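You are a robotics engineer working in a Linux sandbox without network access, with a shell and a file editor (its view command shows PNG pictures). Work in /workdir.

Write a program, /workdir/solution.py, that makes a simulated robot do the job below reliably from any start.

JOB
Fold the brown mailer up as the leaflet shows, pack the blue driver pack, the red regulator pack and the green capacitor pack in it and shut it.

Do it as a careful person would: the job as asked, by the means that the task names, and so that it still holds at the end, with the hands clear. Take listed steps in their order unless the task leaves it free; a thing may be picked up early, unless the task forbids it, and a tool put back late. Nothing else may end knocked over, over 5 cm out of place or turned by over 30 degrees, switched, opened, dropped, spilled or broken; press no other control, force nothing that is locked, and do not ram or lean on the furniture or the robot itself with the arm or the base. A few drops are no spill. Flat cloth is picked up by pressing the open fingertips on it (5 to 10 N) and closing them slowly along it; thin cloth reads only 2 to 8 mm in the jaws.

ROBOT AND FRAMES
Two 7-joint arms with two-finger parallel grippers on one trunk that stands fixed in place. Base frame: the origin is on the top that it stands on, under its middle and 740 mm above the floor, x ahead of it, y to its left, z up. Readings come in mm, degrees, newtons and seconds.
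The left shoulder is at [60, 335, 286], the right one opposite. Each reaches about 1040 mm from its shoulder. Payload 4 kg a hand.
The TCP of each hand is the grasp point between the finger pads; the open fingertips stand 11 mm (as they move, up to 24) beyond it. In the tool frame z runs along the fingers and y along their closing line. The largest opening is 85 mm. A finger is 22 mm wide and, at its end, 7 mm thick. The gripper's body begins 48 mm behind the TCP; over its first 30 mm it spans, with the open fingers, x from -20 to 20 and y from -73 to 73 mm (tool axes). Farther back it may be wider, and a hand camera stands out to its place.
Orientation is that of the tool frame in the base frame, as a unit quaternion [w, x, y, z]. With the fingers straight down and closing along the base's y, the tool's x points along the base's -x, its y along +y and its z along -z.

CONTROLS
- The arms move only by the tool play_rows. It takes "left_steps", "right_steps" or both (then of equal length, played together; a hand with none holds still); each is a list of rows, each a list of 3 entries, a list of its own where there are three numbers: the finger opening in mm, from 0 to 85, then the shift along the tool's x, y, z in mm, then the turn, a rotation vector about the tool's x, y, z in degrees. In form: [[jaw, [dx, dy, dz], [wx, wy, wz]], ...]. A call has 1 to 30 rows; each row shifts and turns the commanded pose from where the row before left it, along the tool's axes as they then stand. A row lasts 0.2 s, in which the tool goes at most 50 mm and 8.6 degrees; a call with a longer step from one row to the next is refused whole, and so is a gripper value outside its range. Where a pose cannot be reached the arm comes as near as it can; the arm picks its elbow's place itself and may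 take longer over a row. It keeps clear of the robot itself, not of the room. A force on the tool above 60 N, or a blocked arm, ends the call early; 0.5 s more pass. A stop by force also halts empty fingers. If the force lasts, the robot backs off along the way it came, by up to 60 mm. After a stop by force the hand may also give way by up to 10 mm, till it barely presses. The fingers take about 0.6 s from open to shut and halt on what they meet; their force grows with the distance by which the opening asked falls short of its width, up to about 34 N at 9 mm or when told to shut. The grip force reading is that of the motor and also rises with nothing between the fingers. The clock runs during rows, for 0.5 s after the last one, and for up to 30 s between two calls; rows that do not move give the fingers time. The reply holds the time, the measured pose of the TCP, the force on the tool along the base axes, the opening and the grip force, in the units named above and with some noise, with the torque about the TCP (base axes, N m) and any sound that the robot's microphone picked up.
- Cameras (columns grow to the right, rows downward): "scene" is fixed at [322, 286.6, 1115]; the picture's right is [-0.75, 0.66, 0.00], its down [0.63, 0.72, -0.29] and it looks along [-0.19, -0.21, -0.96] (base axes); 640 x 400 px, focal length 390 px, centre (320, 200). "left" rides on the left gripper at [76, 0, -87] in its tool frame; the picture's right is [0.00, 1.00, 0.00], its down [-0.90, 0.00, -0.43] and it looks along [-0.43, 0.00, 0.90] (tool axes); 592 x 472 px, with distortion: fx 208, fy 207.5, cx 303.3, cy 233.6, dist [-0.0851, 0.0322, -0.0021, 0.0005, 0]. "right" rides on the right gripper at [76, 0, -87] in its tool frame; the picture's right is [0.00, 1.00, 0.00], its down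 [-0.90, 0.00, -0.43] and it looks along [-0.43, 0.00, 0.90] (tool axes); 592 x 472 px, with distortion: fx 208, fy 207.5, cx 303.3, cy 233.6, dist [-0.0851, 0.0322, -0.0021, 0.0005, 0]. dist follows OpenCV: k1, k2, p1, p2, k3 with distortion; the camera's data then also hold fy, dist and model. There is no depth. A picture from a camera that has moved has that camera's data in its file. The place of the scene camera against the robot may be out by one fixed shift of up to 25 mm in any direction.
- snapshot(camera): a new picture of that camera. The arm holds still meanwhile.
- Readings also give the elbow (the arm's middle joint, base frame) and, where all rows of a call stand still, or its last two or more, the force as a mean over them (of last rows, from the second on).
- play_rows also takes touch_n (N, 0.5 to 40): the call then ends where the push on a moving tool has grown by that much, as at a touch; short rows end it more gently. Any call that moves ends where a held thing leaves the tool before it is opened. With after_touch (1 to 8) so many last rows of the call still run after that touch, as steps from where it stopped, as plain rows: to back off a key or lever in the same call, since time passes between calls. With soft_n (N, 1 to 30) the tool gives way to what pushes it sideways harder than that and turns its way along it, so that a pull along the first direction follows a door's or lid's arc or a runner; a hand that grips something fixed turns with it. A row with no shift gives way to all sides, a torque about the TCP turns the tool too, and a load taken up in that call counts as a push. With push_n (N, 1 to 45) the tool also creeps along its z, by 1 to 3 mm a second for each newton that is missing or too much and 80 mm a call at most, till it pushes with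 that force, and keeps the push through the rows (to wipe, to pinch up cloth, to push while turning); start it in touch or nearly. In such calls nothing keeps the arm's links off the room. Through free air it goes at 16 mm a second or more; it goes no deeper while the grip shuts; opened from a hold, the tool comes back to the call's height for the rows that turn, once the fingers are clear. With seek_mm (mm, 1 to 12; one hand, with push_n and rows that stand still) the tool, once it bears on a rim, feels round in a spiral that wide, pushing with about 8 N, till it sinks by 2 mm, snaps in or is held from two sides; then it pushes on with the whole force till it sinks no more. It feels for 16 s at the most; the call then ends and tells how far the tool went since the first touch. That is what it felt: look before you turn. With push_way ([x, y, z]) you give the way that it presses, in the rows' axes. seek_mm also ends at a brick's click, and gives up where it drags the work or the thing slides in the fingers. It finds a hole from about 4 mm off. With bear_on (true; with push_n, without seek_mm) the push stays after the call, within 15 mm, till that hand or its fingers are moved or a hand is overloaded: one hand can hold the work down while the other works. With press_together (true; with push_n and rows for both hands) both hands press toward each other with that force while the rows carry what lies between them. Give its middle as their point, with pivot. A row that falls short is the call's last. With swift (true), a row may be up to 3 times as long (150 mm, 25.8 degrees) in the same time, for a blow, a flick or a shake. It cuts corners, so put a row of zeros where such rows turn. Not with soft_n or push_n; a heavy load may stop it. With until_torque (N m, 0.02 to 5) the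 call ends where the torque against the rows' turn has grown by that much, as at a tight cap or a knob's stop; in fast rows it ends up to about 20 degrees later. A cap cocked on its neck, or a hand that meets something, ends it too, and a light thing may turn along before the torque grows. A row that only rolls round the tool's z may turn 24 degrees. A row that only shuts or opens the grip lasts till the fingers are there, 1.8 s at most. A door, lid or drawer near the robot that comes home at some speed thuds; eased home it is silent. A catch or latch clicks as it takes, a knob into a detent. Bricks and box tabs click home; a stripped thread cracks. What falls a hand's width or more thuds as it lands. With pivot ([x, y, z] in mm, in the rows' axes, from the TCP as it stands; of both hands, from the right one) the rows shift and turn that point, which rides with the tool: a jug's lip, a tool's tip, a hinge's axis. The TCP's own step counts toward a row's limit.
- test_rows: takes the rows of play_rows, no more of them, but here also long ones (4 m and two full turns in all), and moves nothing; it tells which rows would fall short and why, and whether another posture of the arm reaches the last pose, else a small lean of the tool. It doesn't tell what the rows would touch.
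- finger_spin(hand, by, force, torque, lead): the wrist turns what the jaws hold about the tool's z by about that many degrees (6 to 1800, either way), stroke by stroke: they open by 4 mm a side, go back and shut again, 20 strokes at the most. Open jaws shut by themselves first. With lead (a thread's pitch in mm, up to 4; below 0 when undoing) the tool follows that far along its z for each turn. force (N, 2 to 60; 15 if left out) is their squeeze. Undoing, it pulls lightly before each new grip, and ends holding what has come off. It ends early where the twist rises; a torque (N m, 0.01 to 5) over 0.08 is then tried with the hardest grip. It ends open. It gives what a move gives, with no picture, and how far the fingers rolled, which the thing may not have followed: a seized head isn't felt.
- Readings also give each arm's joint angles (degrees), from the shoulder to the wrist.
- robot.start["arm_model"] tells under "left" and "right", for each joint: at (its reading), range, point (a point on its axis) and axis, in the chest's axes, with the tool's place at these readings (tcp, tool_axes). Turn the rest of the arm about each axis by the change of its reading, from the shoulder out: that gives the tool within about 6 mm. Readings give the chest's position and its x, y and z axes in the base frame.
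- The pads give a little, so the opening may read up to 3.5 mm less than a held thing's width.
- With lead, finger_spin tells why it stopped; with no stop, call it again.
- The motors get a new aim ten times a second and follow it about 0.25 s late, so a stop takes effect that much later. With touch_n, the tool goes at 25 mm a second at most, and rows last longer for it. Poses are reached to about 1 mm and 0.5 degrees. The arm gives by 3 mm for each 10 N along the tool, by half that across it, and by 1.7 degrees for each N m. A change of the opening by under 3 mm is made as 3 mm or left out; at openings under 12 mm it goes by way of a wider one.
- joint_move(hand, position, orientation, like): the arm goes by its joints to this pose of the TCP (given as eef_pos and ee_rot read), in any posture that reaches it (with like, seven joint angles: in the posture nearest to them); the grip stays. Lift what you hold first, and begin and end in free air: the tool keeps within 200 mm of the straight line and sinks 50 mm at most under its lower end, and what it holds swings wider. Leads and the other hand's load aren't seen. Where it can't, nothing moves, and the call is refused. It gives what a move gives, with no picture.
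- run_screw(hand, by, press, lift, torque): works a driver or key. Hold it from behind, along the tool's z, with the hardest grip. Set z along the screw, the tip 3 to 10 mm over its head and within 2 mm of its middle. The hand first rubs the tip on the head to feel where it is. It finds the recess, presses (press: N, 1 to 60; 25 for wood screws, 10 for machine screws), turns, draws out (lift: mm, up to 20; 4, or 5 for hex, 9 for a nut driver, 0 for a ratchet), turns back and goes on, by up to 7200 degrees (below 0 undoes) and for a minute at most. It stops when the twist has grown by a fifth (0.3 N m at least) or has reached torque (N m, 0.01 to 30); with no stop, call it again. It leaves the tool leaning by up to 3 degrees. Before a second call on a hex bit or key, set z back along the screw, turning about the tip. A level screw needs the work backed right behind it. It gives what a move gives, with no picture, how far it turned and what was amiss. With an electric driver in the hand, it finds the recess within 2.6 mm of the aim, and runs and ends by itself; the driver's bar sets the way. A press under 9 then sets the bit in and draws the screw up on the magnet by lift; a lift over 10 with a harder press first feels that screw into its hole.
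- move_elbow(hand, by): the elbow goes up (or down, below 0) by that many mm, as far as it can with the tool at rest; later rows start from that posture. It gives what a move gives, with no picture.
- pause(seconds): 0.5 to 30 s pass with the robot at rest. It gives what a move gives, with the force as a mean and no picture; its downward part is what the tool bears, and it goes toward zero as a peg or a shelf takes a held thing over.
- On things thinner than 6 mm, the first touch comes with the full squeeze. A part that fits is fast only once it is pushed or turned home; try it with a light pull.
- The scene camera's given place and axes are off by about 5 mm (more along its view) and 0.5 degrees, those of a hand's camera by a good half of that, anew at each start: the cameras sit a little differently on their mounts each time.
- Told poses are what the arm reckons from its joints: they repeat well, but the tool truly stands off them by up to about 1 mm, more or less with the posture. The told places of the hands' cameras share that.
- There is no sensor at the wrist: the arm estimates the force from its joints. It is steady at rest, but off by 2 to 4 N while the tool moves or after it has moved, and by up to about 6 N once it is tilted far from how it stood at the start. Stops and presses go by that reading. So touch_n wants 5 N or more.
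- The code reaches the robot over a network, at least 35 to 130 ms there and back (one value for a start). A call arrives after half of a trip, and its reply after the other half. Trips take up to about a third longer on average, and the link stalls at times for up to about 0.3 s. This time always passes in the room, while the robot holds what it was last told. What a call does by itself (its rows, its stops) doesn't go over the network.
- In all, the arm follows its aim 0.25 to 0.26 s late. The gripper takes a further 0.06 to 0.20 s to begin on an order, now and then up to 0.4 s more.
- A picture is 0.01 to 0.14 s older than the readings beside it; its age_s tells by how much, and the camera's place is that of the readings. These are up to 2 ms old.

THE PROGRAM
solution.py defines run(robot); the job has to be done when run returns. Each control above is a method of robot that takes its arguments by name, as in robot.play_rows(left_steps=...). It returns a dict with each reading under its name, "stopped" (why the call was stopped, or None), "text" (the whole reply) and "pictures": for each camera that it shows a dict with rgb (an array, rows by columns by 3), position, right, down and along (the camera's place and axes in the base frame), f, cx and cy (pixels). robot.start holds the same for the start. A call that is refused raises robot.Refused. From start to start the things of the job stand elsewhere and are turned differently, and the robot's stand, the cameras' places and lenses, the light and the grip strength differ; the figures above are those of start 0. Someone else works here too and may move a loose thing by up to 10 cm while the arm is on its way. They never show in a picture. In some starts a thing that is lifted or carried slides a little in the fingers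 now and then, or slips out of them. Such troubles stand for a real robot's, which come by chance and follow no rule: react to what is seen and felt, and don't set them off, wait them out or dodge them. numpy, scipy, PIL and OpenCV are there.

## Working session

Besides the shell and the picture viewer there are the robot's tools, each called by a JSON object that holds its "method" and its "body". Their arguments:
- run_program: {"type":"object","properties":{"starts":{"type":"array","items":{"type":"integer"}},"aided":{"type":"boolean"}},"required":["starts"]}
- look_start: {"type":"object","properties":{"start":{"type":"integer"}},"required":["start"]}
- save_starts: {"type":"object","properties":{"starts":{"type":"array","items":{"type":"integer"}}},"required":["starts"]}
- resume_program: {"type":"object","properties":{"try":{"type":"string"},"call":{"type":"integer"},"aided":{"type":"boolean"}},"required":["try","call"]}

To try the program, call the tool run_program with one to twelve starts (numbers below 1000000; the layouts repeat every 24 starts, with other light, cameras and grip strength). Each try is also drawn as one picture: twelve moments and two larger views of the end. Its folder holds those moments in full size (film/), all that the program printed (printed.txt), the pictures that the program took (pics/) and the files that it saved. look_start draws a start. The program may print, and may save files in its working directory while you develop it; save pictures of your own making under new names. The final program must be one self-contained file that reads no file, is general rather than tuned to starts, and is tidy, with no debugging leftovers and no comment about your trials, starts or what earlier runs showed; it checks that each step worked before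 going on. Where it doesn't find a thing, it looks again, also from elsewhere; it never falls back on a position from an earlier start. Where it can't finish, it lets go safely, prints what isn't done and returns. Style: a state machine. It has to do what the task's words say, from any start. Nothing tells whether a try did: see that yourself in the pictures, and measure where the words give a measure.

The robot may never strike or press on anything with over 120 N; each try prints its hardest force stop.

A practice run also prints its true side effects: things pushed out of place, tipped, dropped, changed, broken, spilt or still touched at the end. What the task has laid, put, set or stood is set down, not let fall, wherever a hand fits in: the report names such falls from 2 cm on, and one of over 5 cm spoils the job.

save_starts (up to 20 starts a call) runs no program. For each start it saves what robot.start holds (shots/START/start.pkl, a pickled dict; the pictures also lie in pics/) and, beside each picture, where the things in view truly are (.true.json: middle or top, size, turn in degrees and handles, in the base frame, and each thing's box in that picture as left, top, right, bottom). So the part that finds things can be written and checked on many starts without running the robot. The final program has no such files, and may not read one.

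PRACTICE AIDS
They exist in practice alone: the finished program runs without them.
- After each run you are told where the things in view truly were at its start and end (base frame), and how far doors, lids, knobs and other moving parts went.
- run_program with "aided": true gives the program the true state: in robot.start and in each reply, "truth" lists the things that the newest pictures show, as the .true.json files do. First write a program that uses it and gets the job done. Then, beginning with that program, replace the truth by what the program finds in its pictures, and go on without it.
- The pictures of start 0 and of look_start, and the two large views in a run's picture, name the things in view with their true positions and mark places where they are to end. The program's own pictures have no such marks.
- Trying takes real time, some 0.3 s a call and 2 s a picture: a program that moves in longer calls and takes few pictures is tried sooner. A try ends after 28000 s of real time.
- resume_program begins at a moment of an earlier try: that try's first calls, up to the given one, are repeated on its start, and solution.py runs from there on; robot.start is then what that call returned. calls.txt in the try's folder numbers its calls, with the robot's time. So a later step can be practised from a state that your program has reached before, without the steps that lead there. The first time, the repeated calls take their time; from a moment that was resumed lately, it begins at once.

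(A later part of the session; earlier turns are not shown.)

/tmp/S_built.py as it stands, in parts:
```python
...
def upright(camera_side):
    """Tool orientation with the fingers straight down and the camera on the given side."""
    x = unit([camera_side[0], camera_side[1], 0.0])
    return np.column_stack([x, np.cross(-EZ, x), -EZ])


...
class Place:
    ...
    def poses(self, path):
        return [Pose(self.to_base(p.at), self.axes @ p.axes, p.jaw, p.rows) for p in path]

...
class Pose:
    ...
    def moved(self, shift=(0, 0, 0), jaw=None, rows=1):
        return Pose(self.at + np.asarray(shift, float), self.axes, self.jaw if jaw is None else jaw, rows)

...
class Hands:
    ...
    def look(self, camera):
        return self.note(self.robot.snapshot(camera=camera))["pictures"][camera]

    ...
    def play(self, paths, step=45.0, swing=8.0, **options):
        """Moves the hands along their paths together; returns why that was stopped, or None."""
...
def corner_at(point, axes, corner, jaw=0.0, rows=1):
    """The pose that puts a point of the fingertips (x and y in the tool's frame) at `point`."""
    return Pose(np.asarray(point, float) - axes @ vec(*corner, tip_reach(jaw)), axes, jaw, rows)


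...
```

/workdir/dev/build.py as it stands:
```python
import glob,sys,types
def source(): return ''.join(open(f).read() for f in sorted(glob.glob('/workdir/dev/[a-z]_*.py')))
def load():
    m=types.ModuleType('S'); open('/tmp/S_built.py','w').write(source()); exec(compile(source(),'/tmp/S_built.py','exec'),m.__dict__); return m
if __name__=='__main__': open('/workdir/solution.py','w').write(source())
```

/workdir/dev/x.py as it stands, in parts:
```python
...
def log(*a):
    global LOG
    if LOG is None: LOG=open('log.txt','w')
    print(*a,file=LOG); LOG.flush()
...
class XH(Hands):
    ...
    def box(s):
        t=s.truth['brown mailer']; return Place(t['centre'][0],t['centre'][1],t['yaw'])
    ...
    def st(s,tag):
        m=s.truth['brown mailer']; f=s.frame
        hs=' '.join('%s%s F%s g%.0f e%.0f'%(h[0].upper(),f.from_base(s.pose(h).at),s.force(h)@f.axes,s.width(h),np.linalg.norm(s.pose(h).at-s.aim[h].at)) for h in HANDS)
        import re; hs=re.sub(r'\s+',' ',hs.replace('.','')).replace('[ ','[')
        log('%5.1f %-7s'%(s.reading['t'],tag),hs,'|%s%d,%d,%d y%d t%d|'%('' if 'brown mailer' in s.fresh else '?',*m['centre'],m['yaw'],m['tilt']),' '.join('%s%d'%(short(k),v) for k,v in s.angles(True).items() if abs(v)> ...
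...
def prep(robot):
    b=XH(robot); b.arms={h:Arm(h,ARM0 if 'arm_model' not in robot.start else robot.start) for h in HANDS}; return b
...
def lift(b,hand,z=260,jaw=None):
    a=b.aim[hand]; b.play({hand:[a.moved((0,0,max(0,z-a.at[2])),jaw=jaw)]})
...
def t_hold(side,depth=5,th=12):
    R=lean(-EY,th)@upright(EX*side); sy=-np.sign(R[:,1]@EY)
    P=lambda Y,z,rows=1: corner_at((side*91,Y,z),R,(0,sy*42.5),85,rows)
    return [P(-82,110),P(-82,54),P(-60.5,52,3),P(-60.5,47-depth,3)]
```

{"method": "resume_program", "body": {"try": "027_start17", "call": 162, "aided": true}}

```text
start 17: the program ran to its end; ended at 375 s after 17 calls; force stops 0; side effects: none; picture: runs/030_start17/film.png
truly, at the start (base frame, mm): brown mailer middle [248.0, -1.0, 2.0], turned 77.0 degrees; blue driver pack middle [242.0, -440.0, 11.0], turned -122.0 degrees; brown mailer inside top [244.0, 0.0, 3.0], turned 77.0 degrees; red regulator pack middle [369.0, 340.0, 11.0], turned -89.0 degrees; green capacitor pack middle [194.0, -334.0, 11.0], turned -9.0 degrees; brown mailer right front ear middle [365.0, 96.0, 2.0], turned to -0.0 degrees (shut 90.0, open 0.0); brown mailer left front ear middle [309.0, -140.0, 2.0], turned to -0.0 degrees (shut 90.0, open 0.0); brown mailer left inner wall middle [201.0, -201.0, 2.0], turned to 0.0 degrees (shut 90.0, open 0.0); brown mailer left wall top middle [209.0, -165.0, 2.0], turned to 0.0 degrees (shut 90.0, open 0.0); brown mailer front wall middle [338.0, -22.0, 2.0], turned to 0.0 degrees (shut 90.0, open 0.0); brown mailer left outer wall middle [218.0, -130.0, 2.0], turned to -0.0 degrees (shut 90.0, open 0.0); brown mailer right wall top middle [287.0, 163.0, 2.0], turned to 0.0 degrees (shut 90.0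, open 0.0); brown mailer right outer wall middle [278.0, 127.0, 2.0], turned to -0.0 degrees (shut 90.0, open 0.0); brown mailer right inner wall middle [295.0, 199.0, 2.0], turned to 0.0 degrees (shut 90.0, open 0.0); brown mailer left back ear middle [131.0, -98.0, 2.0], turned to 0.0 degrees (shut 90.0, open 0.0)
truly, at the end (base frame, mm): brown mailer middle [254.0, -101.0, 2.0], turned 152.0 degrees; blue driver pack middle [242.0, -440.0, 11.0], turned -122.0 degrees; brown mailer inside top [252.0, -104.0, 3.0], turned 152.0 degrees; red regulator pack middle [369.0, 340.0, 11.0], turned -89.0 degrees; green capacitor pack middle [194.0, -334.0, 11.0], turned -9.0 degrees; brown mailer left wall top middle [338.0, -146.0, 70.0], turned to 69.3 degrees (shut 90.0, open 0.0); brown mailer left inner wall middle [334.0, -144.0, 38.0], turned to 109.5 degrees (shut 90.0, open 0.0); brown mailer left outer wall middle [341.0, -147.0, 35.0], turned to 89.9 degrees (shut 90.0, open 0.0); brown mailer left front ear middle [355.0, -113.0, 37.0], turned to 89.5 degrees (shut 90.0, open 0.0); brown mailer left lid wing middle [313.0, -228.0, 123.0], turned to -1.3 degrees (shut 90.0, open 0.0); brown mailer right front ear middle [181.0, -20.0, 37.0], turned to 74.1 degrees (shut 90.0, open 0.0); brown mailer right lid wing middle [116.0, -122.0, 123.0], turned to 0.4 degrees (shut 90.0, open 0.0); brown mailer right back ear middle [150.0, -87.0, 36.0], turned to 81.9 degrees (shut 90.0, open 0.0); brown mailer lid middle [214.0, -175.0, 123.0], turned to -12.0 degrees (shut 90.0, open 0.0); brown mailer front wall middle [283.0, -45.0, 35.0], turned to 83.0 degrees (shut 90.0, open 0.0); brown mailer right outer wall middle [137.0, -39.0, 2.0], turned to -0.0 degrees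 (shut 90.0, open 0.0)
truly, parts that move: brown mailer right front ear turns from 90 (shut) to 0 (open) degrees: -0 at the start, -0 to 74.1 on the way, 74.1 at the end; brown mailer left front ear turns from 90 (shut) to 0 (open) degrees: -0 at the start, -0 to 89.5 on the way, 89.5 at the end; brown mailer left inner wall turns from 90 (shut) to 0 (open) degrees: 0 at the start, 0 to 110.3 on the way, 109.5 at the end; brown mailer left wall top turns from 90 (shut) to 0 (open) degrees: 0 at the start, 0 to 83.4 on the way, 69.3 at the end; brown mailer front wall turns from 90 (shut) to 0 (open) degrees: 0 at the start, 0 to 92.3 on the way, 83 at the end; brown mailer left outer wall turns from 90 (shut) to 0 (open) degrees: -0 at the start, -0 to 90 on the way, 89.9 at the end; brown mailer right wall top turns from 90 (shut) to 0 (open) degrees: 0 at the start, 0 to 0.5 on the way, 0.5 at the end; brown mailer right outer wall turns from 90 (shut) to 0 (open) degrees: -0 at the start, -0 to 0.2 on the way, -0 at the end
```

```bash
cd /workdir; cat $(ls -d runs/*|tail -1)/log.txt
```

```text
357.1 go      L[95 -20 61] F[5 -3 24] g86 e0 R[-84 -9 79] F[-1 -0 6] g60 e0 |254,-99,2 y151 t0| F92 B91 o-88 t-59 i-29 w--1 fe+74 be+85
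358.3 r10     L[95 -21 61] F[4 -5 25] g86 e1 R[-83 -8 68] F[-0 -0 4] g52 e1 |254,-99,2 y151 t0| F91 B91 o-89 t-61 i-52 w--1 fe+74 be+86
359.3 ease    L[95 -21 62] F[2 1 16] g86 e4 R[-83 -7 67] F[-0 0 2] g51 e1 |254,-99,2 y151 t0| F91 B91 o-89 t-61 i-50 w--1 fe+74 be+86
360.3 ease    L[95 -23 62] F[2 -1 9] g86 e7 R[-83 -7 66] F[1 0 1] g51 e1 |254,-99,2 y151 t0| F88 B91 o-89 t-61 i-50 w--1 fe+74 be+85
361.4 ease    L[95 -24 62] F[3 -1 7] g85 e8 R[-83 -7 66] F[1 1 1] g52 e1 |254,-99,2 y151 t0| F87 B91 o-89 t-61 i-50 w--1 fe+74 be+85
362.4 ease    L[96 -23 62] F[3 -1 5] g85 e8 R[-83 -7 66] F[1 1 1] g51 e1 |254,-99,2 y151 t0| F87 B91 o-89 t-61 i-50 w--1 fe+74 be+85
363.4 ease    L[96 -23 63] F[2 -1 5] g85 e9 R[-83 -7 66] F[1 1 1] g51 e1 |254,-99,2 y151 t0| F87 B91 o-89 t-61 i-50 w--1 fe+74 be+84
364.7 r11     L[96 -24 63] F[2 -1 5] g85 e9 R[-83 -8 59] F[0 0 2] g48 e1 |254,-99,2 y151 t0| F87 B91 o-89 t-72 i-53 w--1 fe+74 be+84
366.0 r12     L[96 -23 63] F[3 -1 4] g85 e9 R[-83 -8 51] F[1 1 2] g45 e1 |254,-99,2 y151 t0| F86 B91 o-87 t-77 i-61 w--1 fe+74 be+84
367.3 r13     L[97 -24 62] F[3 -0 2] g85 e10 R[-86 -8 47] F[0 1 2] g33 e1 |255,-100,2 y151 t0| F84 B91 o-88 t-78 i-73 w--1 fe+74 be+83
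368.6 r14     L[96 -24 62] F[3 -0 2] g85 e10 R[-90 -8 47] F[1 0 0] g20 e1 |254,-100,2 y151 t0| F83 B85 o-89 t-83 i-83 w--1 fe+74 be+82
370.0 r15     L[97 -24 62] F[3 -1 2] g85 e10 R[-95 -8 47] F[2 0 5] g10 e1 |254,-100,2 y151 t0| F83 B84 o-89 t-69 i-109 w--1 fe+74 be+82
371.6 pinch   L[97 -24 62] F[3 -1 3] g85 e10 R[-95 -8 47] F[2 1 4] g9 e1 |254,-100,2 y151 t0| F83 B84 o-90 t-69 i-110 w--1 fe+74 be+82
374.0 off     L[97 -24 62] F[3 -0 2] g85 e10 R[-95 -7 126] F[0 -0 1] g40 e1 |254,-101,2 y151 t0| F83 o-89 t-69 i-109 w--1 fe+74 be+81
375.1 end     L[96 -22 140] F[1 -0 1] g85 e10 R[-95 -8 125] F[0 -0 1] g40 e1 |254,-101,2 y152 t0| F83 L-12 fe-89 o-89 t-69 i-109 w--1 fe+74 be+81
```

```bash
cd /workdir; tail -2 runs/030*/calls.txt; cat > solution.py <<'EOF'
import sys; sys.path.insert(0,'/workdir/dev')
from x import *
def run(robot):
    b=prep(robot); b.look('right'); B=b.frame=b.box()
    s=-1; H,W='left','right'
    P=lambda z,rows=1: corner_at((s*93,-8,z),upright(-EY),(0,0),0,rows)
    b.play({W:B.poses([P(100,4),P(78)])}); b.st('go')
    for z in (72,70,68,66,63):
        b.play({W:B.poses([P(z,2)])}); b.st('z%d'%z)
    log(b.reading['text'][-400:])
    b.play({W:B.poses([P(110)])}); b.look(W); b.look('scene'); b.st('end')
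EOF
```

```text
178 375.2 s snapshot
179 375.3 s snapshot
```

{"method": "resume_program", "body": {"try": "030_start17", "call": 179, "aided": true}}

```text
start 17: the program ran to its end; ended at 383 s after 10 calls; force stops 0; side effects: none; picture: runs/031_start17/film.png
truly, at the start (base frame, mm): brown mailer middle [248.0, -1.0, 2.0], turned 77.0 degrees; blue driver pack middle [242.0, -440.0, 11.0], turned -122.0 degrees; brown mailer inside top [244.0, 0.0, 3.0], turned 77.0 degrees; red regulator pack middle [369.0, 340.0, 11.0], turned -89.0 degrees; green capacitor pack middle [194.0, -334.0, 11.0], turned -9.0 degrees; brown mailer right front ear middle [365.0, 96.0, 2.0], turned to -0.0 degrees (shut 90.0, open 0.0); brown mailer left front ear middle [309.0, -140.0, 2.0], turned to -0.0 degrees (shut 90.0, open 0.0); brown mailer left inner wall middle [201.0, -201.0, 2.0], turned to 0.0 degrees (shut 90.0, open 0.0); brown mailer left wall top middle [209.0, -165.0, 2.0], turned to 0.0 degrees (shut 90.0, open 0.0); brown mailer front wall middle [338.0, -22.0, 2.0], turned to 0.0 degrees (shut 90.0, open 0.0); brown mailer left outer wall middle [218.0, -130.0, 2.0], turned to -0.0 degrees (shut 90.0, open 0.0); brown mailer right wall top middle [287.0, 163.0, 2.0], turned to 0.0 degrees (shut 90.0, open 0.0); brown mailer right outer wall middle [278.0, 127.0, 2.0], turned to -0.0 degrees (shut 90.0, open 0.0); brown mailer right inner wall middle [295.0, 199.0, 2.0], turned to 0.0 degrees (shut 90.0, open 0.0); brown mailer left back ear middle [131.0, -98.0, 2.0], turned to 0.0 degrees (shut 90.0, open 0.0)
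truly, at the end (base frame, mm): brown mailer middle [254.0, -101.0, 2.0], turned 152.0 degrees; blue driver pack middle [242.0, -440.0, 11.0], turned -122.0 degrees; brown mailer inside top [252.0, -104.0, 3.0], turned 152.0 degrees; red regulator pack middle [369.0, 340.0, 11.0], turned -89.0 degrees; green capacitor pack middle [194.0, -334.0, 11.0], turned -9.0 degrees; brown mailer left wall top middle [338.0, -146.0, 70.0], turned to 69.4 degrees (shut 90.0, open 0.0); brown mailer left lid wing middle [313.0, -228.0, 123.0], turned to -1.3 degrees (shut 90.0, open 0.0); brown mailer left inner wall middle [334.0, -144.0, 38.0], turned to 109.3 degrees (shut 90.0, open 0.0); brown mailer left outer wall middle [341.0, -147.0, 35.0], turned to 89.9 degrees (shut 90.0, open 0.0); brown mailer left front ear middle [355.0, -113.0, 37.0], turned to 89.5 degrees (shut 90.0, open 0.0); brown mailer right front ear middle [181.0, -20.0, 37.0], turned to 74.1 degrees (shut 90.0, open 0.0); brown mailer right lid wing middle [115.0, -122.0, 123.0], turned to 0.4 degrees (shut 90.0, open 0.0); brown mailer right back ear middle [150.0, -87.0, 36.0], turned to 81.9 degrees (shut 90.0, open 0.0); brown mailer lid middle [214.0, -175.0, 123.0], turned to -12.0 degrees (shut 90.0, open 0.0); brown mailer right outer wall middle [137.0, -39.0, 2.0], turned to -0.0 degrees (shut 90.0, open 0.0); brown mailer front wall middle [283.0, -45.0, 35.0], turned to 83.0 degrees (shut 90.0, open 0.0)
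truly, parts that move: brown mailer right front ear turns from 90 (shut) to 0 (open) degrees: -0 at the start, -0 to 74.1 on the way, 74.1 at the end; brown mailer left front ear turns from 90 (shut) to 0 (open) degrees: -0 at the start, -0 to 89.5 on the way, 89.5 at the end; brown mailer left inner wall turns from 90 (shut) to 0 (open) degrees: 0 at the start, 0 to 110.3 on the way, 109.3 at the end; brown mailer left wall top turns from 90 (shut) to 0 (open) degrees: 0 at the start, 0 to 83.4 on the way, 69.4 at the end; brown mailer front wall turns from 90 (shut) to 0 (open) degrees: 0 at the start, 0 to 92.3 on the way, 83 at the end; brown mailer left outer wall turns from 90 (shut) to 0 (open) degrees: -0 at the start, -0 to 90 on the way, 89.9 at the end; brown mailer right wall top turns from 90 (shut) to 0 (open) degrees: 0 at the start, 0 to 0.5 on the way, 0.5 at the end; brown mailer right outer wall turns from 90 (shut) to 0 (open) degrees: -0 at the start, -0 to 0.2 on the way, -0 at the end
```

```bash
cd /workdir; cat $(ls -d runs/*|tail -1)/log.txt
```

```text
377.1 go      L[96 -25 140] F[1 -0 1] g85 e0 R[-93 -8 102] F[-0 -0 1] g0 e1 |254,-101,2 y152 t0| F83 B84 L-12 fe-89 o-89 t-69 i-109 w--1 fe+74 be+81
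378.1 z72     L[96 -25 140] F[1 -0 1] g85 e0 R[-93 -7 96] F[0 0 0] g0 e1 |254,-101,2 y152 t0| F83 B84 L-12 fe-89 o-89 t-69 i-109 w--1 fe+74 be+81
379.1 z70     L[96 -25 140] F[1 -0 1] g85 e0 R[-93 -8 96] F[1 1 5] g0 e2 |254,-101,2 y152 t0| F83 B83 L-12 fe-89 o-89 t-69 i-109 w--1 fe+74 be+81
380.1 z68     L[96 -25 140] F[1 -0 1] g85 e0 R[-93 -8 95] F[1 2 10] g0 e3 |254,-101,2 y152 t0| F83 B83 L-12 fe-89 o-89 t-69 i-109 w--1 fe+74 be+81
381.1 z66     L[96 -25 140] F[1 -0 1] g85 e0 R[-93 -8 95] F[2 4 16] g0 e5 |254,-101,2 y152 t0| F83 B83 L-12 fe-89 o-89 t-69 i-109 w--1 fe+74 be+81
382.1 z63     L[96 -25 140] F[1 -0 1] g85 e0 R[-94 -8 95] F[2 5 20] g0 e8 |254,-101,2 y152 t0| F83 B83 L-12 fe-89 o-89 t-69 i-109 w--1 fe+74 be+81
0]
right_wrist_force: [-3.9, -3.1, 19.9]
right_moment: [-0.13, -0.02, -0.02]
right_grip_width: 0.0
right_grasp_force: 28.4
right_joint angles: [40.3, 24.0, 7.9, 123.7, -5.9, 32.6, 33.5]
right_elbow: [195.1, -223.0, 670.0]
right joints allow a turn about the tool's z of: [260.0, -220.0]
chest position: [-0.1, -0.1, 285.8]
chest axes: [[1.0, 0.0, 0.0002], [0.0, 1.0, -0.0001], [-0.0002, 0.0001, 1.0]]
383.1 end     L[96 -25 140] F[1 -0 1] g85 e0 R[-93 -8 135] F[-0 0 -0] g0 e1 |254,-101,2 y152 t0| F83 L-12 fe-89 o-89 t-69 i-109 w--1 fe+74 be+81
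```

```bash
cd /workdir; cat > solution.py <<'EOF'
import sys; sys.path.insert(0,'/workdir/dev')
from x import *
def run(robot):
    b=prep(robot); b.look('right'); B=b.frame=b.box()
    s=-1; H,W='left','right'; b.aim[H]=b.aim[H].moved(jaw=85); b.aim[W]=b.aim[W].moved(jaw=0)
    T=[p.moved((5,0,0)) for p in t_hold(-s,1)]
    b.play({H:B.poses(T[:2]+[p.moved((0,-1,0),rows=3) for p in T[2:]])},step=20); b.st('T')
    P=lambda z,rows=1: corner_at((s*93,-8,z),upright(-EY),(0,0),0,rows)
    b.play({W:B.poses([P(78)])}); b.st('go')
    for z in (71,68,65):
        b.play({W:B.poses([P(z,2)])}); b.st('z%d'%z)
    log([k for k in b.reading if 'left' not in k and 'right' not in k])
    b.play({W:B.poses([P(110)])}); b.look(W); lift(b,H,150); b.look('scene'); b.st('end')
EOF
```

```text
(no output)
```

{"method": "resume_program", "body": {"try": "031_start17", "call": 189, "aided": true}}

```text
start 17: the program ran to its end; ended at 393 s after 10 calls; force stops 0; side effects: none; picture: runs/032_start17/film.png
truly, at the start (base frame, mm): brown mailer middle [248.0, -1.0, 2.0], turned 77.0 degrees; blue driver pack middle [242.0, -440.0, 11.0], turned -122.0 degrees; brown mailer inside top [244.0, 0.0, 3.0], turned 77.0 degrees; red regulator pack middle [369.0, 340.0, 11.0], turned -89.0 degrees; green capacitor pack middle [194.0, -334.0, 11.0], turned -9.0 degrees; brown mailer right front ear middle [365.0, 96.0, 2.0], turned to -0.0 degrees (shut 90.0, open 0.0); brown mailer left front ear middle [309.0, -140.0, 2.0], turned to -0.0 degrees (shut 90.0, open 0.0); brown mailer left inner wall middle [201.0, -201.0, 2.0], turned to 0.0 degrees (shut 90.0, open 0.0); brown mailer left wall top middle [209.0, -165.0, 2.0], turned to 0.0 degrees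 (shut 90.0, open 0.0); brown mailer front wall middle [338.0, -22.0, 2.0], turned to 0.0 degrees (shut 90.0, open 0.0); brown mailer left outer wall middle [218.0, -130.0, 2.0], turned to -0.0 degrees (shut 90.0, open 0.0); brown mailer right wall top middle [287.0, 163.0, 2.0], turned to 0.0 degrees (shut 90.0, open 0.0); brown mailer right outer wall middle [278.0, 127.0, 2.0], turned to -0.0 degrees (shut 90.0, open 0.0); brown mailer right inner wall middle [295.0, 199.0, 2.0], turned to 0.0 degrees (shut 90.0, open 0.0); brown mailer left back ear middle [131.0, -98.0, 2.0], turned to 0.0 degrees (shut 90.0, open 0.0)
truly, at the end (base frame, mm): brown mailer middle [253.0, -104.0, 2.0], turned 153.0 degrees; blue driver pack middle [242.0, -440.0, 11.0], turned -122.0 degrees; brown mailer inside top [251.0, -108.0, 3.0], turned 153.0 degrees; red regulator pack middle [369.0, 340.0, 11.0], turned -89.0 degrees; green capacitor pack middle [194.0, -334.0, 11.0], turned -9.0 degrees; brown mailer left wall top middle [338.0, -147.0, 70.0], turned to 69.4 degrees (shut 90.0, open 0.0); brown mailer left inner wall middle [334.0, -146.0, 38.0], turned to 109.2 degrees (shut 90.0, open 0.0); brown mailer left lid wing middle [314.0, -231.0, 123.0], turned to -1.3 degrees (shut 90.0, open 0.0); brown mailer left outer wall middle [340.0, -149.0, 35.0], turned to 89.8 degrees (shut 90.0, open 0.0); brown mailer left front ear middle [354.0, -115.0, 37.0], turned to 89.5 degrees (shut 90.0, open 0.0); brown mailer left back ear middle [321.0, -180.0, 36.0], turned to 89.5 degrees (shut 90.0, open 0.0); brown mailer right front ear middle [179.0, -24.0, 37.0], turned to 74.1 degrees (shut 90.0, open 0.0); brown mailer right lid wing middle [115.0, -129.0, 123.0], turned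 to 0.4 degrees (shut 90.0, open 0.0); brown mailer right back ear middle [148.0, -92.0, 36.0], turned to 81.9 degrees (shut 90.0, open 0.0); brown mailer lid middle [215.0, -179.0, 123.0], turned to -11.7 degrees (shut 90.0, open 0.0); brown mailer front wall middle [281.0, -48.0, 35.0], turned to 83.0 degrees (shut 90.0, open 0.0)
truly, parts that move: brown mailer right front ear turns from 90 (shut) to 0 (open) degrees: -0 at the start, -0 to 74.1 on the way, 74.1 at the end; brown mailer left front ear turns from 90 (shut) to 0 (open) degrees: -0 at the start, -0 to 89.5 on the way, 89.5 at the end; brown mailer left inner wall turns from 90 (shut) to 0 (open) degrees: 0 at the start, 0 to 109.5 on the way, 109.2 at the end; brown mailer left wall top turns from 90 (shut) to 0 (open) degrees: 0 at the start, 0 to 69.8 on the way, 69.4 at the end; brown mailer front wall turns from 90 (shut) to 0 (open) degrees: 0 at the start, 0 to 83 on the way, 83 at the end; brown mailer left outer wall turns from 90 (shut) to 0 (open) degrees: -0 at the start, -0 to 89.9 on the way, 89.8 at the end; brown mailer right wall top turns from 90 (shut) to 0 (open) degrees: 0 at the start, 0 to 0.5 on the way, 0.5 at the end; brown mailer right outer wall turns from 90 (shut) to 0 (open) degrees: -0 at the start, -0 to -0 on the way, -0 at the end
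```

```bash
cd /workdir; cat $(ls -d runs/*|tail -1)/log.txt
```

```text
386.3 T       L[95 -22 65] F[-0 -1 1] g85 e1 R[-93 -7 134] F[-0 0 -0] g0 e0 |253,-104,2 y153 t0| F83 fe-89 be-89 o-89 t-69 i-109 w--1 fe+74 be+81
387.2 go      L[95 -22 65] F[-0 -1 1] g85 e1 R[-93 -8 102] F[-0 -0 1] g0 e1 |253,-104,2 y153 t0| F83 fe-89 be-89 o-89 t-69 i-109 w--1 fe+74 be+81
388.2 z71     L[95 -22 65] F[-0 -1 1] g85 e1 R[-93 -9 95] F[-1 -0 4] g0 e1 |253,-104,2 y153 t0| F83 fe-89 be-89 o-89 t-69 i-109 w--1 fe+74 be+81
389.2 z68     L[95 -22 65] F[-0 -0 1] g85 e1 R[-93 -9 95] F[0 1 11] g0 e3 |253,-104,2 y153 t0| F83 fe-89 be-89 o-89 t-69 i-109 w--1 fe+74 be+81
390.2 z65     L[95 -22 65] F[-0 -1 1] g85 e1 R[-93 -9 95] F[1 3 18] g0 e6 |253,-104,2 y153 t0| F83 fe-89 be-89 o-89 t-69 i-109 w--1 fe+74 be+81
['stopped', 'text', 't', 'chest position', 'chest axes', 'taken', 'truth', 'pictures', 'arm_model']
392.4 end     L[95 -22 149] F[-0 -3 -1] g85 e1 R[-93 -9 133] F[1 0 0] g0 e1 |253,-104,2 y153 t0| F83 L-11 fe-89 be-89 o-89 t-69 i-109 w--1 fe+74 be+81
```

```bash
cd /workdir; cat > solution.py <<'EOF'
import time
def run(robot):
    t=time.time()
    for i in range(3):
        robot.play_rows(left_steps=[[85,[0,0,-2 if i%2==0 else 2],[0,0,0]]]*30)
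    t1=time.time(); robot.pause(seconds=20); t2=time.time(); robot.snapshot(camera='left')
    print('wall',t%1000,t1-t,t2-t1,time.time()-t2)
EOF
```

```text
(no output)
```

{"method": "run_program", "body": {"starts": [17,41,65,89], "aided": true}}

```text
start 17: the program ran to its end; ended at 41 s after 5 calls; force stops 0; side effects: none; picture: runs/033_start17/film.png
truly, at the start (base frame, mm): brown mailer middle [248.0, -1.0, 2.0], turned 77.0 degrees; blue driver pack middle [242.0, -440.0, 11.0], turned -122.0 degrees; brown mailer inside top [244.0, 0.0, 3.0], turned 77.0 degrees; red regulator pack middle [369.0, 340.0, 11.0], turned -89.0 degrees; green capacitor pack middle [194.0, -334.0, 11.0], turned -9.0 degrees; brown mailer right front ear middle [365.0, 96.0, 2.0], turned to -0.0 degrees (shut 90.0, open 0.0); brown mailer left front ear middle [309.0, -140.0, 2.0], turned to -0.0 degrees (shut 90.0, open 0.0); brown mailer left inner wall middle [201.0, -201.0, 2.0], turned to 0.0 degrees (shut 90.0, open 0.0); brown mailer left wall top middle [209.0, -165.0, 2.0], turned to 0.0 degrees (shut 90.0, open 0.0); brown mailer front wall middle [338.0, -22.0, 2.0], turned to 0.0 degrees (shut 90.0, open 0.0); brown mailer left outer wall middle [218.0, -130.0, 2.0], turned to -0.0 degrees (shut 90.0, open 0.0); brown mailer right wall top middle [287.0, 163.0, 2.0], turned to 0.0 degrees (shut 90.0, open 0.0); brown mailer right outer wall middle [278.0, 127.0, 2.0], turned to -0.0 degrees (shut 90.0, open 0.0); brown mailer right inner wall middle [295.0, 199.0, 2.0], turned to 0.0 degrees (shut 90.0, open 0.0); brown mailer left back ear middle [131.0, -98.0, 2.0], turned to 0.0 degrees (shut 90.0, open 0.0)
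truly, at the end (base frame, mm): brown mailer middle [248.0, -1.0, 2.0], turned 77.0 degrees; blue driver pack middle [242.0, -440.0, 11.0], turned -122.0 degrees; brown mailer inside top [244.0, 0.0, 3.0], turned 77.0 degrees; red regulator pack middle [369.0, 340.0, 11.0], turned -89.0 degrees; green capacitor pack middle [194.0, -334.0, 11.0], turned -9.0 degrees; brown mailer left front ear middle [309.0, -140.0, 2.0], turned to -0.0 degrees (shut 90.0, open 0.0); brown mailer left inner wall middle [201.0, -201.0, 2.0], turned to 0.0 degrees (shut 90.0, open 0.0); brown mailer left wall top middle [209.0, -165.0, 2.0], turned to 0.0 degrees (shut 90.0, open 0.0); brown mailer left outer wall middle [218.0, -130.0, 2.0], turned to -0.0 degrees (shut 90.0, open 0.0); brown mailer right front ear middle [365.0, 96.0, 2.0], turned to -0.0 degrees (shut 90.0, open 0.0); brown mailer front wall middle [338.0, -22.0, 2.0], turned to 0.0 degrees (shut 90.0, open 0.0); brown mailer left back ear middle [131.0, -98.0, 2.0], turned to 0.0 degrees (shut 90.0, open 0.0); brown mailer right wall top middle [287.0, 163.0, 2.0], turned to 0.0 degrees (shut 90.0, open 0.0); brown mailer right outer wall middle [278.0, 127.0, 2.0], turned to -0.0 degrees (shut 90.0, open 0.0)
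truly, parts that move: brown mailer right front ear turns from 90 (shut) to 0 (open) degrees: -0 at the start, -0 to -0 on the way, -0 at the end; brown mailer left front ear turns from 90 (shut) to 0 (open) degrees: -0 at the start, -0 to -0 on the way, -0 at the end; brown mailer left inner wall turns from 90 (shut) to 0 (open) degrees: 0 at the start, 0 to 0 on the way, 0 at the end; brown mailer left wall top turns from 90 (shut) to 0 (open) degrees: 0 at the start, 0 to 0 on the way, 0 at the end; brown mailer front wall turns from 90 (shut) to 0 (open) degrees: 0 at the start, 0 to 0 on the way, 0 at the end; brown mailer left outer wall turns from 90 (shut) to 0 (open) degrees: -0 at the start, -0 to -0 on the way, -0 at the end; brown mailer right wall top turns from 90 (shut) to 0 (open) degrees: 0 at the start, 0 to 0 on the way, 0 at the end; brown mailer right outer wall turns from 90 (shut) to 0 (open) degrees: -0 at the start, -0 to -0 on the way, -0 at the end
wall 439.26352739334106 20.466845273971558 22.982309579849243 1.5609374046325684

start 41: the program ran to its end; ended at 40 s after 5 calls; force stops 0; side effects: none; picture: runs/033_start41/film.png
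truly, at the start (base frame, mm): brown mailer middle [248.0, -1.0, 2.0], turned 77.0 degrees; blue driver pack middle [242.0, -440.0, 11.0], turned -122.0 degrees; brown mailer inside top [244.0, 0.0, 3.0], turned 77.0 degrees; red regulator pack middle [369.0, 340.0, 11.0], turned -89.0 degrees; green capacitor pack middle [194.0, -334.0, 11.0], turned -9.0 degrees; brown mailer right front ear middle [365.0, 96.0, 2.0], turned to -0.0 degrees (shut 90.0, open 0.0); brown mailer front wall middle [338.0, -22.0, 2.0], turned to 0.0 degrees (shut 90.0, open 0.0); brown mailer right outer wall middle [278.0, 127.0, 2.0], turned to -0.0 degrees (shut 90.0, open 0.0); brown mailer right wall top middle [287.0, 163.0, 2.0], turned to 0.0 degrees (shut 90.0, open 0.0); brown mailer right inner wall middle [295.0, 199.0, 2.0], turned to 0.0 degrees (shut 90.0, open 0.0); brown mailer left front ear middle [309.0, -140.0, 2.0], turned to -0.0 degrees (shut 90.0, open 0.0); brown mailer right back ear middle [187.0, 138.0, 2.0], turned to 0.0 degrees (shut 90.0, open 0.0); brown mailer left outer wall middle [218.0, -130.0, 2.0], turned to -0.0 degrees (shut 90.0, open 0.0); brown mailer back wall middle [158.0, 20.0, 2.0], turned to -0.0 degrees (shut 90.0, open 0.0); brown mailer left inner wall middle [201.0, -201.0, 2.0], turned to 0.0 degrees (shut 90.0, open 0.0); brown mailer left wall top middle [209.0, -165.0, 2.0], turned to 0.0 degrees (shut 90.0, open 0.0)
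truly, at the end (base frame, mm): brown mailer middle [248.0, -1.0, 2.0], turned 77.0 degrees; blue driver pack middle [242.0, -440.0, 11.0], turned -122.0 degrees; brown mailer inside top [244.0, 0.0, 3.0], turned 77.0 degrees; red regulator pack middle [369.0, 340.0, 11.0], turned -89.0 degrees; green capacitor pack middle [194.0, -334.0, 11.0], turned -9.0 degrees; brown mailer right front ear middle [365.0, 96.0, 2.0], turned to -0.0 degrees (shut 90.0, open 0.0); brown mailer front wall middle [338.0, -22.0, 2.0], turned to 0.0 degrees (shut 90.0, open 0.0); brown mailer right outer wall middle [278.0, 127.0, 2.0], turned to -0.0 degrees (shut 90.0, open 0.0); brown mailer left front ear middle [309.0, -140.0, 2.0], turned to -0.0 degrees (shut 90.0, open 0.0); brown mailer right wall top middle [287.0, 163.0, 2.0], turned to 0.0 degrees (shut 90.0, open 0.0); brown mailer right inner wall middle [295.0, 199.0, 2.0], turned to 0.0 degrees (shut 90.0, open 0.0); brown mailer left inner wall middle [201.0, -201.0, 2.0], turned to 0.0 degrees (shut 90.0, open 0.0); brown mailer left wall top middle [209.0, -165.0, 2.0], turned to 0.0 degrees (shut 90.0, open 0.0); brown mailer left outer wall middle [218.0, -130.0, 2.0], turned to -0.0 degrees (shut 90.0, open 0.0); brown mailer right back ear middle [187.0, 138.0, 2.0], turned to 0.0 degrees (shut 90.0, open 0.0); brown mailer back wall middle [158.0, 20.0, 2.0], turned to -0.0 degrees (shut 90.0, open 0.0)
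truly, parts that move: brown mailer right front ear turns from 90 (shut) to 0 (open) degrees: -0 at the start, -0 to -0 on the way, -0 at the end; brown mailer front wall turns from 90 (shut) to 0 (open) degrees: 0 at the start, 0 to 0 on the way, 0 at the end; brown mailer right outer wall turns from 90 (shut) to 0 (open) degrees: -0 at the start, -0 to -0 on the way, -0 at the end; brown mailer right wall top turns from 90 (shut) to 0 (open) degrees: 0 at the start, 0 to 0 on the way, 0 at the end; brown mailer right inner wall turns from 90 (shut) to 0 (open) degrees: 0 at the start, 0 to 0 on the way, 0 at the end; brown mailer left front ear turns from 90 (shut) to 0 (open) degrees: -0 at the start, -0 to -0 on the way, -0 at the end; brown mailer right back ear turns from 90 (shut) to 0 (open) degrees: 0 at the start, 0 to 0 on the way, 0 at the end; brown mailer left outer wall turns from 90 (shut) to 0 (open) degrees: -0 at the start, -0 to -0 on the way, -0 at the end
wall 440.98626375198364 21.947617769241333 20.270973682403564 1.5200285911560059

start 65: the program ran to its end; ended at 40 s after 5 calls; force stops 0; side effects: none; picture: runs/033_start65/film.png
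truly, at the start (base frame, mm): brown mailer middle [248.0, -1.0, 2.0], turned 77.0 degrees; blue driver pack middle [242.0, -440.0, 11.0], turned -122.0 degrees; brown mailer inside top [244.0, 0.0, 3.0], turned 77.0 degrees; red regulator pack middle [369.0, 340.0, 11.0], turned -89.0 degrees; green capacitor pack middle [194.0, -334.0, 11.0], turned -9.0 degrees; brown mailer right front ear middle [365.0, 96.0, 2.0], turned to -0.0 degrees (shut 90.0, open 0.0); brown mailer left front ear middle [309.0, -140.0, 2.0], turned to -0.0 degrees (shut 90.0, open 0.0); brown mailer front wall middle [338.0, -22.0, 2.0], turned to 0.0 degrees (shut 90.0, open 0.0); brown mailer left inner wall middle [201.0, -201.0, 2.0], turned to 0.0 degrees (shut 90.0, open 0.0); brown mailer left wall top middle [209.0, -165.0, 2.0], turned to 0.0 degrees (shut 90.0, open 0.0); brown mailer right outer wall middle [278.0, 127.0, 2.0], turned to -0.0 degrees (shut 90.0, open 0.0); brown mailer right wall top middle [287.0, 163.0, 2.0], turned to 0.0 degrees (shut 90.0, open 0.0); brown mailer left outer wall middle [218.0, -130.0, 2.0], turned to -0.0 degrees (shut 90.0, open 0.0); brown mailer right inner wall middle [295.0, 199.0, 2.0], turned to 0.0 degrees (shut 90.0, open 0.0)
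truly, at the end (base frame, mm): brown mailer middle [248.0, -1.0, 2.0], turned 77.0 degrees; blue driver pack middle [242.0, -440.0, 11.0], turned -122.0 degrees; brown mailer inside top [244.0, 0.0, 3.0], turned 77.0 degrees; red regulator pack middle [369.0, 340.0, 11.0], turned -89.0 degrees; green capacitor pack middle [194.0, -334.0, 11.0], turned -9.0 degrees; brown mailer left front ear middle [309.0, -140.0, 2.0], turned to -0.0 degrees (shut 90.0, open 0.0); brown mailer left inner wall middle [201.0, -201.0, 2.0], turned to 0.0 degrees (shut 90.0, open 0.0); brown mailer left wall top middle [209.0, -165.0, 2.0], turned to 0.0 degrees (shut 90.0, open 0.0); brown mailer right front ear middle [365.0, 96.0, 2.0], turned to -0.0 degrees (shut 90.0, open 0.0); brown mailer left outer wall middle [218.0, -130.0, 2.0], turned to -0.0 degrees (shut 90.0, open 0.0); brown mailer front wall middle [338.0, -22.0, 2.0], turned to 0.0 degrees (shut 90.0, open 0.0)
truly, parts that move: brown mailer right front ear turns from 90 (shut) to 0 (open) degrees: -0 at the start, -0 to -0 on the way, -0 at the end; brown mailer left front ear turns from 90 (shut) to 0 (open) degrees: -0 at the start, -0 to -0 on the way, -0 at the end; brown mailer front wall turns from 90 (shut) to 0 (open) degrees: 0 at the start, 0 to 0 on the way, 0 at the end; brown mailer left inner wall turns from 90 (shut) to 0 (open) degrees: 0 at the start, 0 to 0 on the way, 0 at the end; brown mailer left wall top turns from 90 (shut) to 0 (open) degrees: 0 at the start, 0 to 0 on the way, 0 at the end; brown mailer right outer wall turns from 90 (shut) to 0 (open) degrees: -0 at the start, -0 to -0 on the way, -0 at the end; brown mailer right wall top turns from 90 (shut) to 0 (open) degrees: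 0 at the start, 0 to 0 on the way, 0 at the end; brown mailer left outer wall turns from 90 (shut) to 0 (open) degrees: -0 at the start, -0 to -0 on the way, -0 at the end
wall 440.3072860240936 21.12261199951172 21.57944893836975 1.5275251865386963

start 89: the program ran to its end; ended at 41 s after 5 calls; force stops 0; side effects: none; picture: runs/033_start89/film.png
truly, at the start (base frame, mm): brown mailer middle [248.0, -1.0, 2.0], turned 77.0 degrees; blue driver pack middle [242.0, -440.0, 11.0], turned -122.0 degrees; brown mailer inside top [244.0, 0.0, 3.0], turned 77.0 degrees; red regulator pack middle [369.0, 340.0, 11.0], turned -89.0 degrees; green capacitor pack middle [194.0, -334.0, 11.0], turned -9.0 degrees; brown mailer right front ear middle [365.0, 96.0, 2.0], turned to -0.0 degrees (shut 90.0, open 0.0); brown mailer front wall middle [338.0, -22.0, 2.0], turned to 0.0 degrees (shut 90.0, open 0.0); brown mailer right outer wall middle [278.0, 127.0, 2.0], turned to -0.0 degrees (shut 90.0, open 0.0); brown mailer right wall top middle [287.0, 163.0, 2.0], turned to 0.0 degrees (shut 90.0, open 0.0); brown mailer left front ear middle [309.0, -140.0, 2.0], turned to -0.0 degrees (shut 90.0, open 0.0); brown mailer right inner wall middle [295.0, 199.0, 2.0], turned to 0.0 degrees (shut 90.0, open 0.0); brown mailer left outer wall middle [218.0, -130.0, 2.0], turned to -0.0 degrees (shut 90.0, open 0.0); brown mailer right back ear middle [187.0, 138.0, 2.0], turned to 0.0 degrees (shut 90.0, open 0.0); brown mailer left inner wall middle [201.0, -201.0, 2.0], turned to 0.0 degrees (shut 90.0, open 0.0); brown mailer back wall middle [158.0, 20.0, 2.0], turned to -0.0 degrees (shut 90.0, open 0.0); brown mailer left wall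 top middle [209.0, -165.0, 2.0], turned to 0.0 degrees (shut 90.0, open 0.0)
truly, at the end (base frame, mm): brown mailer middle [248.0, -1.0, 2.0], turned 77.0 degrees; blue driver pack middle [242.0, -440.0, 11.0], turned -122.0 degrees; brown mailer inside top [244.0, 0.0, 3.0], turned 77.0 degrees; red regulator pack middle [369.0, 340.0, 11.0], turned -89.0 degrees; green capacitor pack middle [194.0, -334.0, 11.0], turned -9.0 degrees; brown mailer right front ear middle [365.0, 96.0, 2.0], turned to -0.0 degrees (shut 90.0, open 0.0); brown mailer front wall middle [338.0, -22.0, 2.0], turned to 0.0 degrees (shut 90.0, open 0.0); brown mailer left front ear middle [309.0, -140.0, 2.0], turned to -0.0 degrees (shut 90.0, open 0.0); brown mailer right outer wall middle [278.0, 127.0, 2.0], turned to -0.0 degrees (shut 90.0, open 0.0); brown mailer right wall top middle [287.0, 163.0, 2.0], turned to 0.0 degrees (shut 90.0, open 0.0); brown mailer right inner wall middle [295.0, 199.0, 2.0], turned to 0.0 degrees (shut 90.0, open 0.0); brown mailer left inner wall middle [201.0, -201.0, 2.0], turned to 0.0 degrees (shut 90.0, open 0.0); brown mailer left wall top middle [209.0, -165.0, 2.0], turned to 0.0 degrees (shut 90.0, open 0.0); brown mailer left outer wall middle [218.0, -130.0, 2.0], turned to -0.0 degrees (shut 90.0, open 0.0); brown mailer right back ear middle [187.0, 138.0, 2.0], turned to 0.0 degrees (shut 90.0, open 0.0); brown mailer back wall middle [158.0, 20.0, 2.0], turned to -0.0 degrees (shut 90.0, open 0.0)
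truly, parts that move: brown mailer right front ear turns from 90 (shut) to 0 (open) degrees: -0 at the start, -0 to -0 on the way, -0 at the end; brown mailer front wall turns from 90 (shut) to 0 (open) degrees: 0 at the start, 0 to 0 on the way, 0 at the end; brown mailer right outer wall turns from 90 (shut) to 0 (open) degrees: -0 at the start, -0 to -0 on the way, -0 at the end; brown mailer right wall top turns from 90 (shut) to 0 (open) degrees: 0 at the start, 0 to 0 on the way, 0 at the end; brown mailer left front ear turns from 90 (shut) to 0 (open) degrees: -0 at the start, -0 to -0 on the way, -0 at the end; brown mailer right inner wall turns from 90 (shut) to 0 (open) degrees: 0 at the start, 0 to 0 on the way, 0 at the end; brown mailer left outer wall turns from 90 (shut) to 0 (open) degrees: -0 at the start, -0 to -0 on the way, -0 at the end; brown mailer right back ear turns from 90 (shut) to 0 (open) degrees: 0 at the start, 0 to 0 on the way, 0 at the end
wall 440.26334977149963 24.027564525604248 22.654513597488403 1.900369644165039
```

```bash
cd /workdir; for d in $(ls -d runs/*|tail -4); do stat -c '%y' $d/printed.txt; cat $d/printed.txt; done
```

```text
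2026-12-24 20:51:24.269169254 +0000
wall 439.26352739334106 20.466845273971558 22.982309579849243 1.5609374046325684
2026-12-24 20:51:24.721169273 +0000
wall 440.98626375198364 21.947617769241333 20.270973682403564 1.5200285911560059
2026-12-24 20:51:24.533169265 +0000
wall 440.3072860240936 21.12261199951172 21.57944893836975 1.5275251865386963
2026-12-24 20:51:28.841169447 +0000
wall 440.26334977149963 24.027564525604248 22.654513597488403 1.900369644165039
```

```bash
cd /workdir
python3 - <<'EOF'
import json
t=json.load(open('shots/17/pics/000_scene.true.json'))
t=t if isinstance(t,list) else t.get('things',t)
for x in t:
    if 'goal' in x['name'] or 'inside' in x['name'] or 'pack' in x['name']: print(x)
EOF
cat dev/build.py dev/vis0.py dev/maps2.py
```

```text
{'name': 'blue driver pack', 'centre': [242.0, -440.0, 11.0], 'size': [100.0, 40.0, 22.0], 'yaw': -122.0, 'tilt': 0, 'foot_top_z': [0.0, 22.0], 'box': [207, 286, 269, 325]}
{'name': 'brown mailer inside', 'top': [244.0, 0.0, 3.0], 'size': [152.0, 91.0], 'yaw': 77.0}
{'name': 'red regulator pack', 'centre': [369.0, 340.0, 11.0], 'size': [75.0, 46.0, 22.0], 'yaw': -89.0, 'tilt': 0, 'foot_top_z': [0.0, 22.0], 'box': [528, 76, 568, 113]}
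{'name': 'green capacitor pack', 'centre': [194.0, -334.0, 11.0], 'size': [70.0, 36.0, 22.0], 'yaw': -9.0, 'tilt': 0, 'foot_top_z': [0.0, 22.0], 'box': [245, 226, 284, 269]}
import glob,sys,types
def source(): return ''.join(open(f).read() for f in sorted(glob.glob('/workdir/dev/[a-z]_*.py')))
def load():
    m=types.ModuleType('S'); open('/tmp/S_built.py','w').write(source()); exec(compile(source(),'/tmp/S_built.py','exec'),m.__dict__); return m
if __name__=='__main__': open('/workdir/solution.py','w').write(source())
import numpy as np, cv2
def project(p,P):
    P=np.asarray(P,float); d=P-p['position']
    z=d@p['along']; x=d@p['right']/z; y=d@p['down']/z
    if 'dist' in p:
        k1,k2,p1,p2,k3=p['dist']; r2=x*x+y*y; f=1+k1*r2+k2*r2**2+k3*r2**3
        x,y=x*f+2*p1*x*y+p2*(r2+2*x*x), y*f+p1*(r2+2*y*y)+2*p2*x*y
    u=p['cx']+p['f']*x; v=p['cy']+p.get('fy',p['f'])*y
    bad=z<5
    return np.stack([np.where(bad,-1e3,u),np.where(bad,-1e3,v)],-1)
def ortho(p,o,M,x0,x1,y0,y1,s=2,z=3):
    xs=np.arange(x0,x1,1/s); ys=np.arange(y1,y0,-1/s)
    X,Y=np.meshgrid(xs,ys); P=o+np.stack([X,Y,0*X+z],-1)@M.T
    uv=project(p,P).astype(np.float32)
    return cv2.remap(p['rgb'],uv[...,0],uv[...,1],cv2.INTER_CUBIC)
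import sys,json,glob; sys.path.insert(0,'dev')
from vis0 import *; from lib0 import *
tiles=[]
OUT=[(95,-126),(150,-123),(150,-61),(237,-54),(237,54),(150,61),(150,123),(87,128),(146,180),(146,215),(87,236),(83,303)]
OUT=np.array(OUT+[(-x,y) for x,y in OUT[::-1]],float)
for i in range(24):
    d=pickle.load(open(f'shots/{i}/start.pkl','rb'))
    T={}
    for f in glob.glob(f'shots/{i}/pics/*.true.json'):
        for t in json.load(open(f))['things']: T[t['name']]=t
    s=0.24
    M=Rz(-90)
    im=ortho(d['pictures']['scene'],V(0,0,0),M,-750,750,-250,650,s,0).copy()
    im=np.clip(im*(90/np.median(im[im.sum(2)>0])),0,255).astype('uint8')
    px=lambda x,y:(int((750-y)*s),int((650-x)*s))
    for x in (300,400): cv2.line(im,px(x,750),px(x,-750),(255,255,0) if x==400 else (255,0,255),1)
    for c,r in(((0,0),45),((60,330),48),((60,-330),48)): cv2.circle(im,px(*c),int(r*s),(255,0,0),1)
    line=str(i)
    for n,col in(('brown mailer',(255,255,255)),('blue driver pack',(80,160,255)),('red regulator pack',(255,60,60)),('green capacitor pack',(0,255,0))):
        if n not in T: line+=' %s missing'%n[:4]; continue
        t=T[n]; line+=' %s(%d,%d,%d)'%(n[:2],t['centre'][0],t['centre'][1],t['yaw'])
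        P=OUT if n[1]=='r' and n[0]=='b' else np.array([(-1,-1),(1,-1),(1,1),(-1,1)])*np.array(t['size'][:2])/2
        P=P@Rz(t['yaw'])[:2,:2].T+t['centre'][:2]
        cv2.polylines(im,[np.array([px(*p) for p in P])],True,col,1)
    print(line)
    cv2.putText(im,str(i),(5,18),0,0.6,(255,255,255),2)
    tiles.append(im)
m=np.vstack([np.hstack(tiles[4*r:4*r+4]) for r in range(6)])
cv2.imwrite('tmp/a.png',m[:,:,::-1]); print(m.shape)
```

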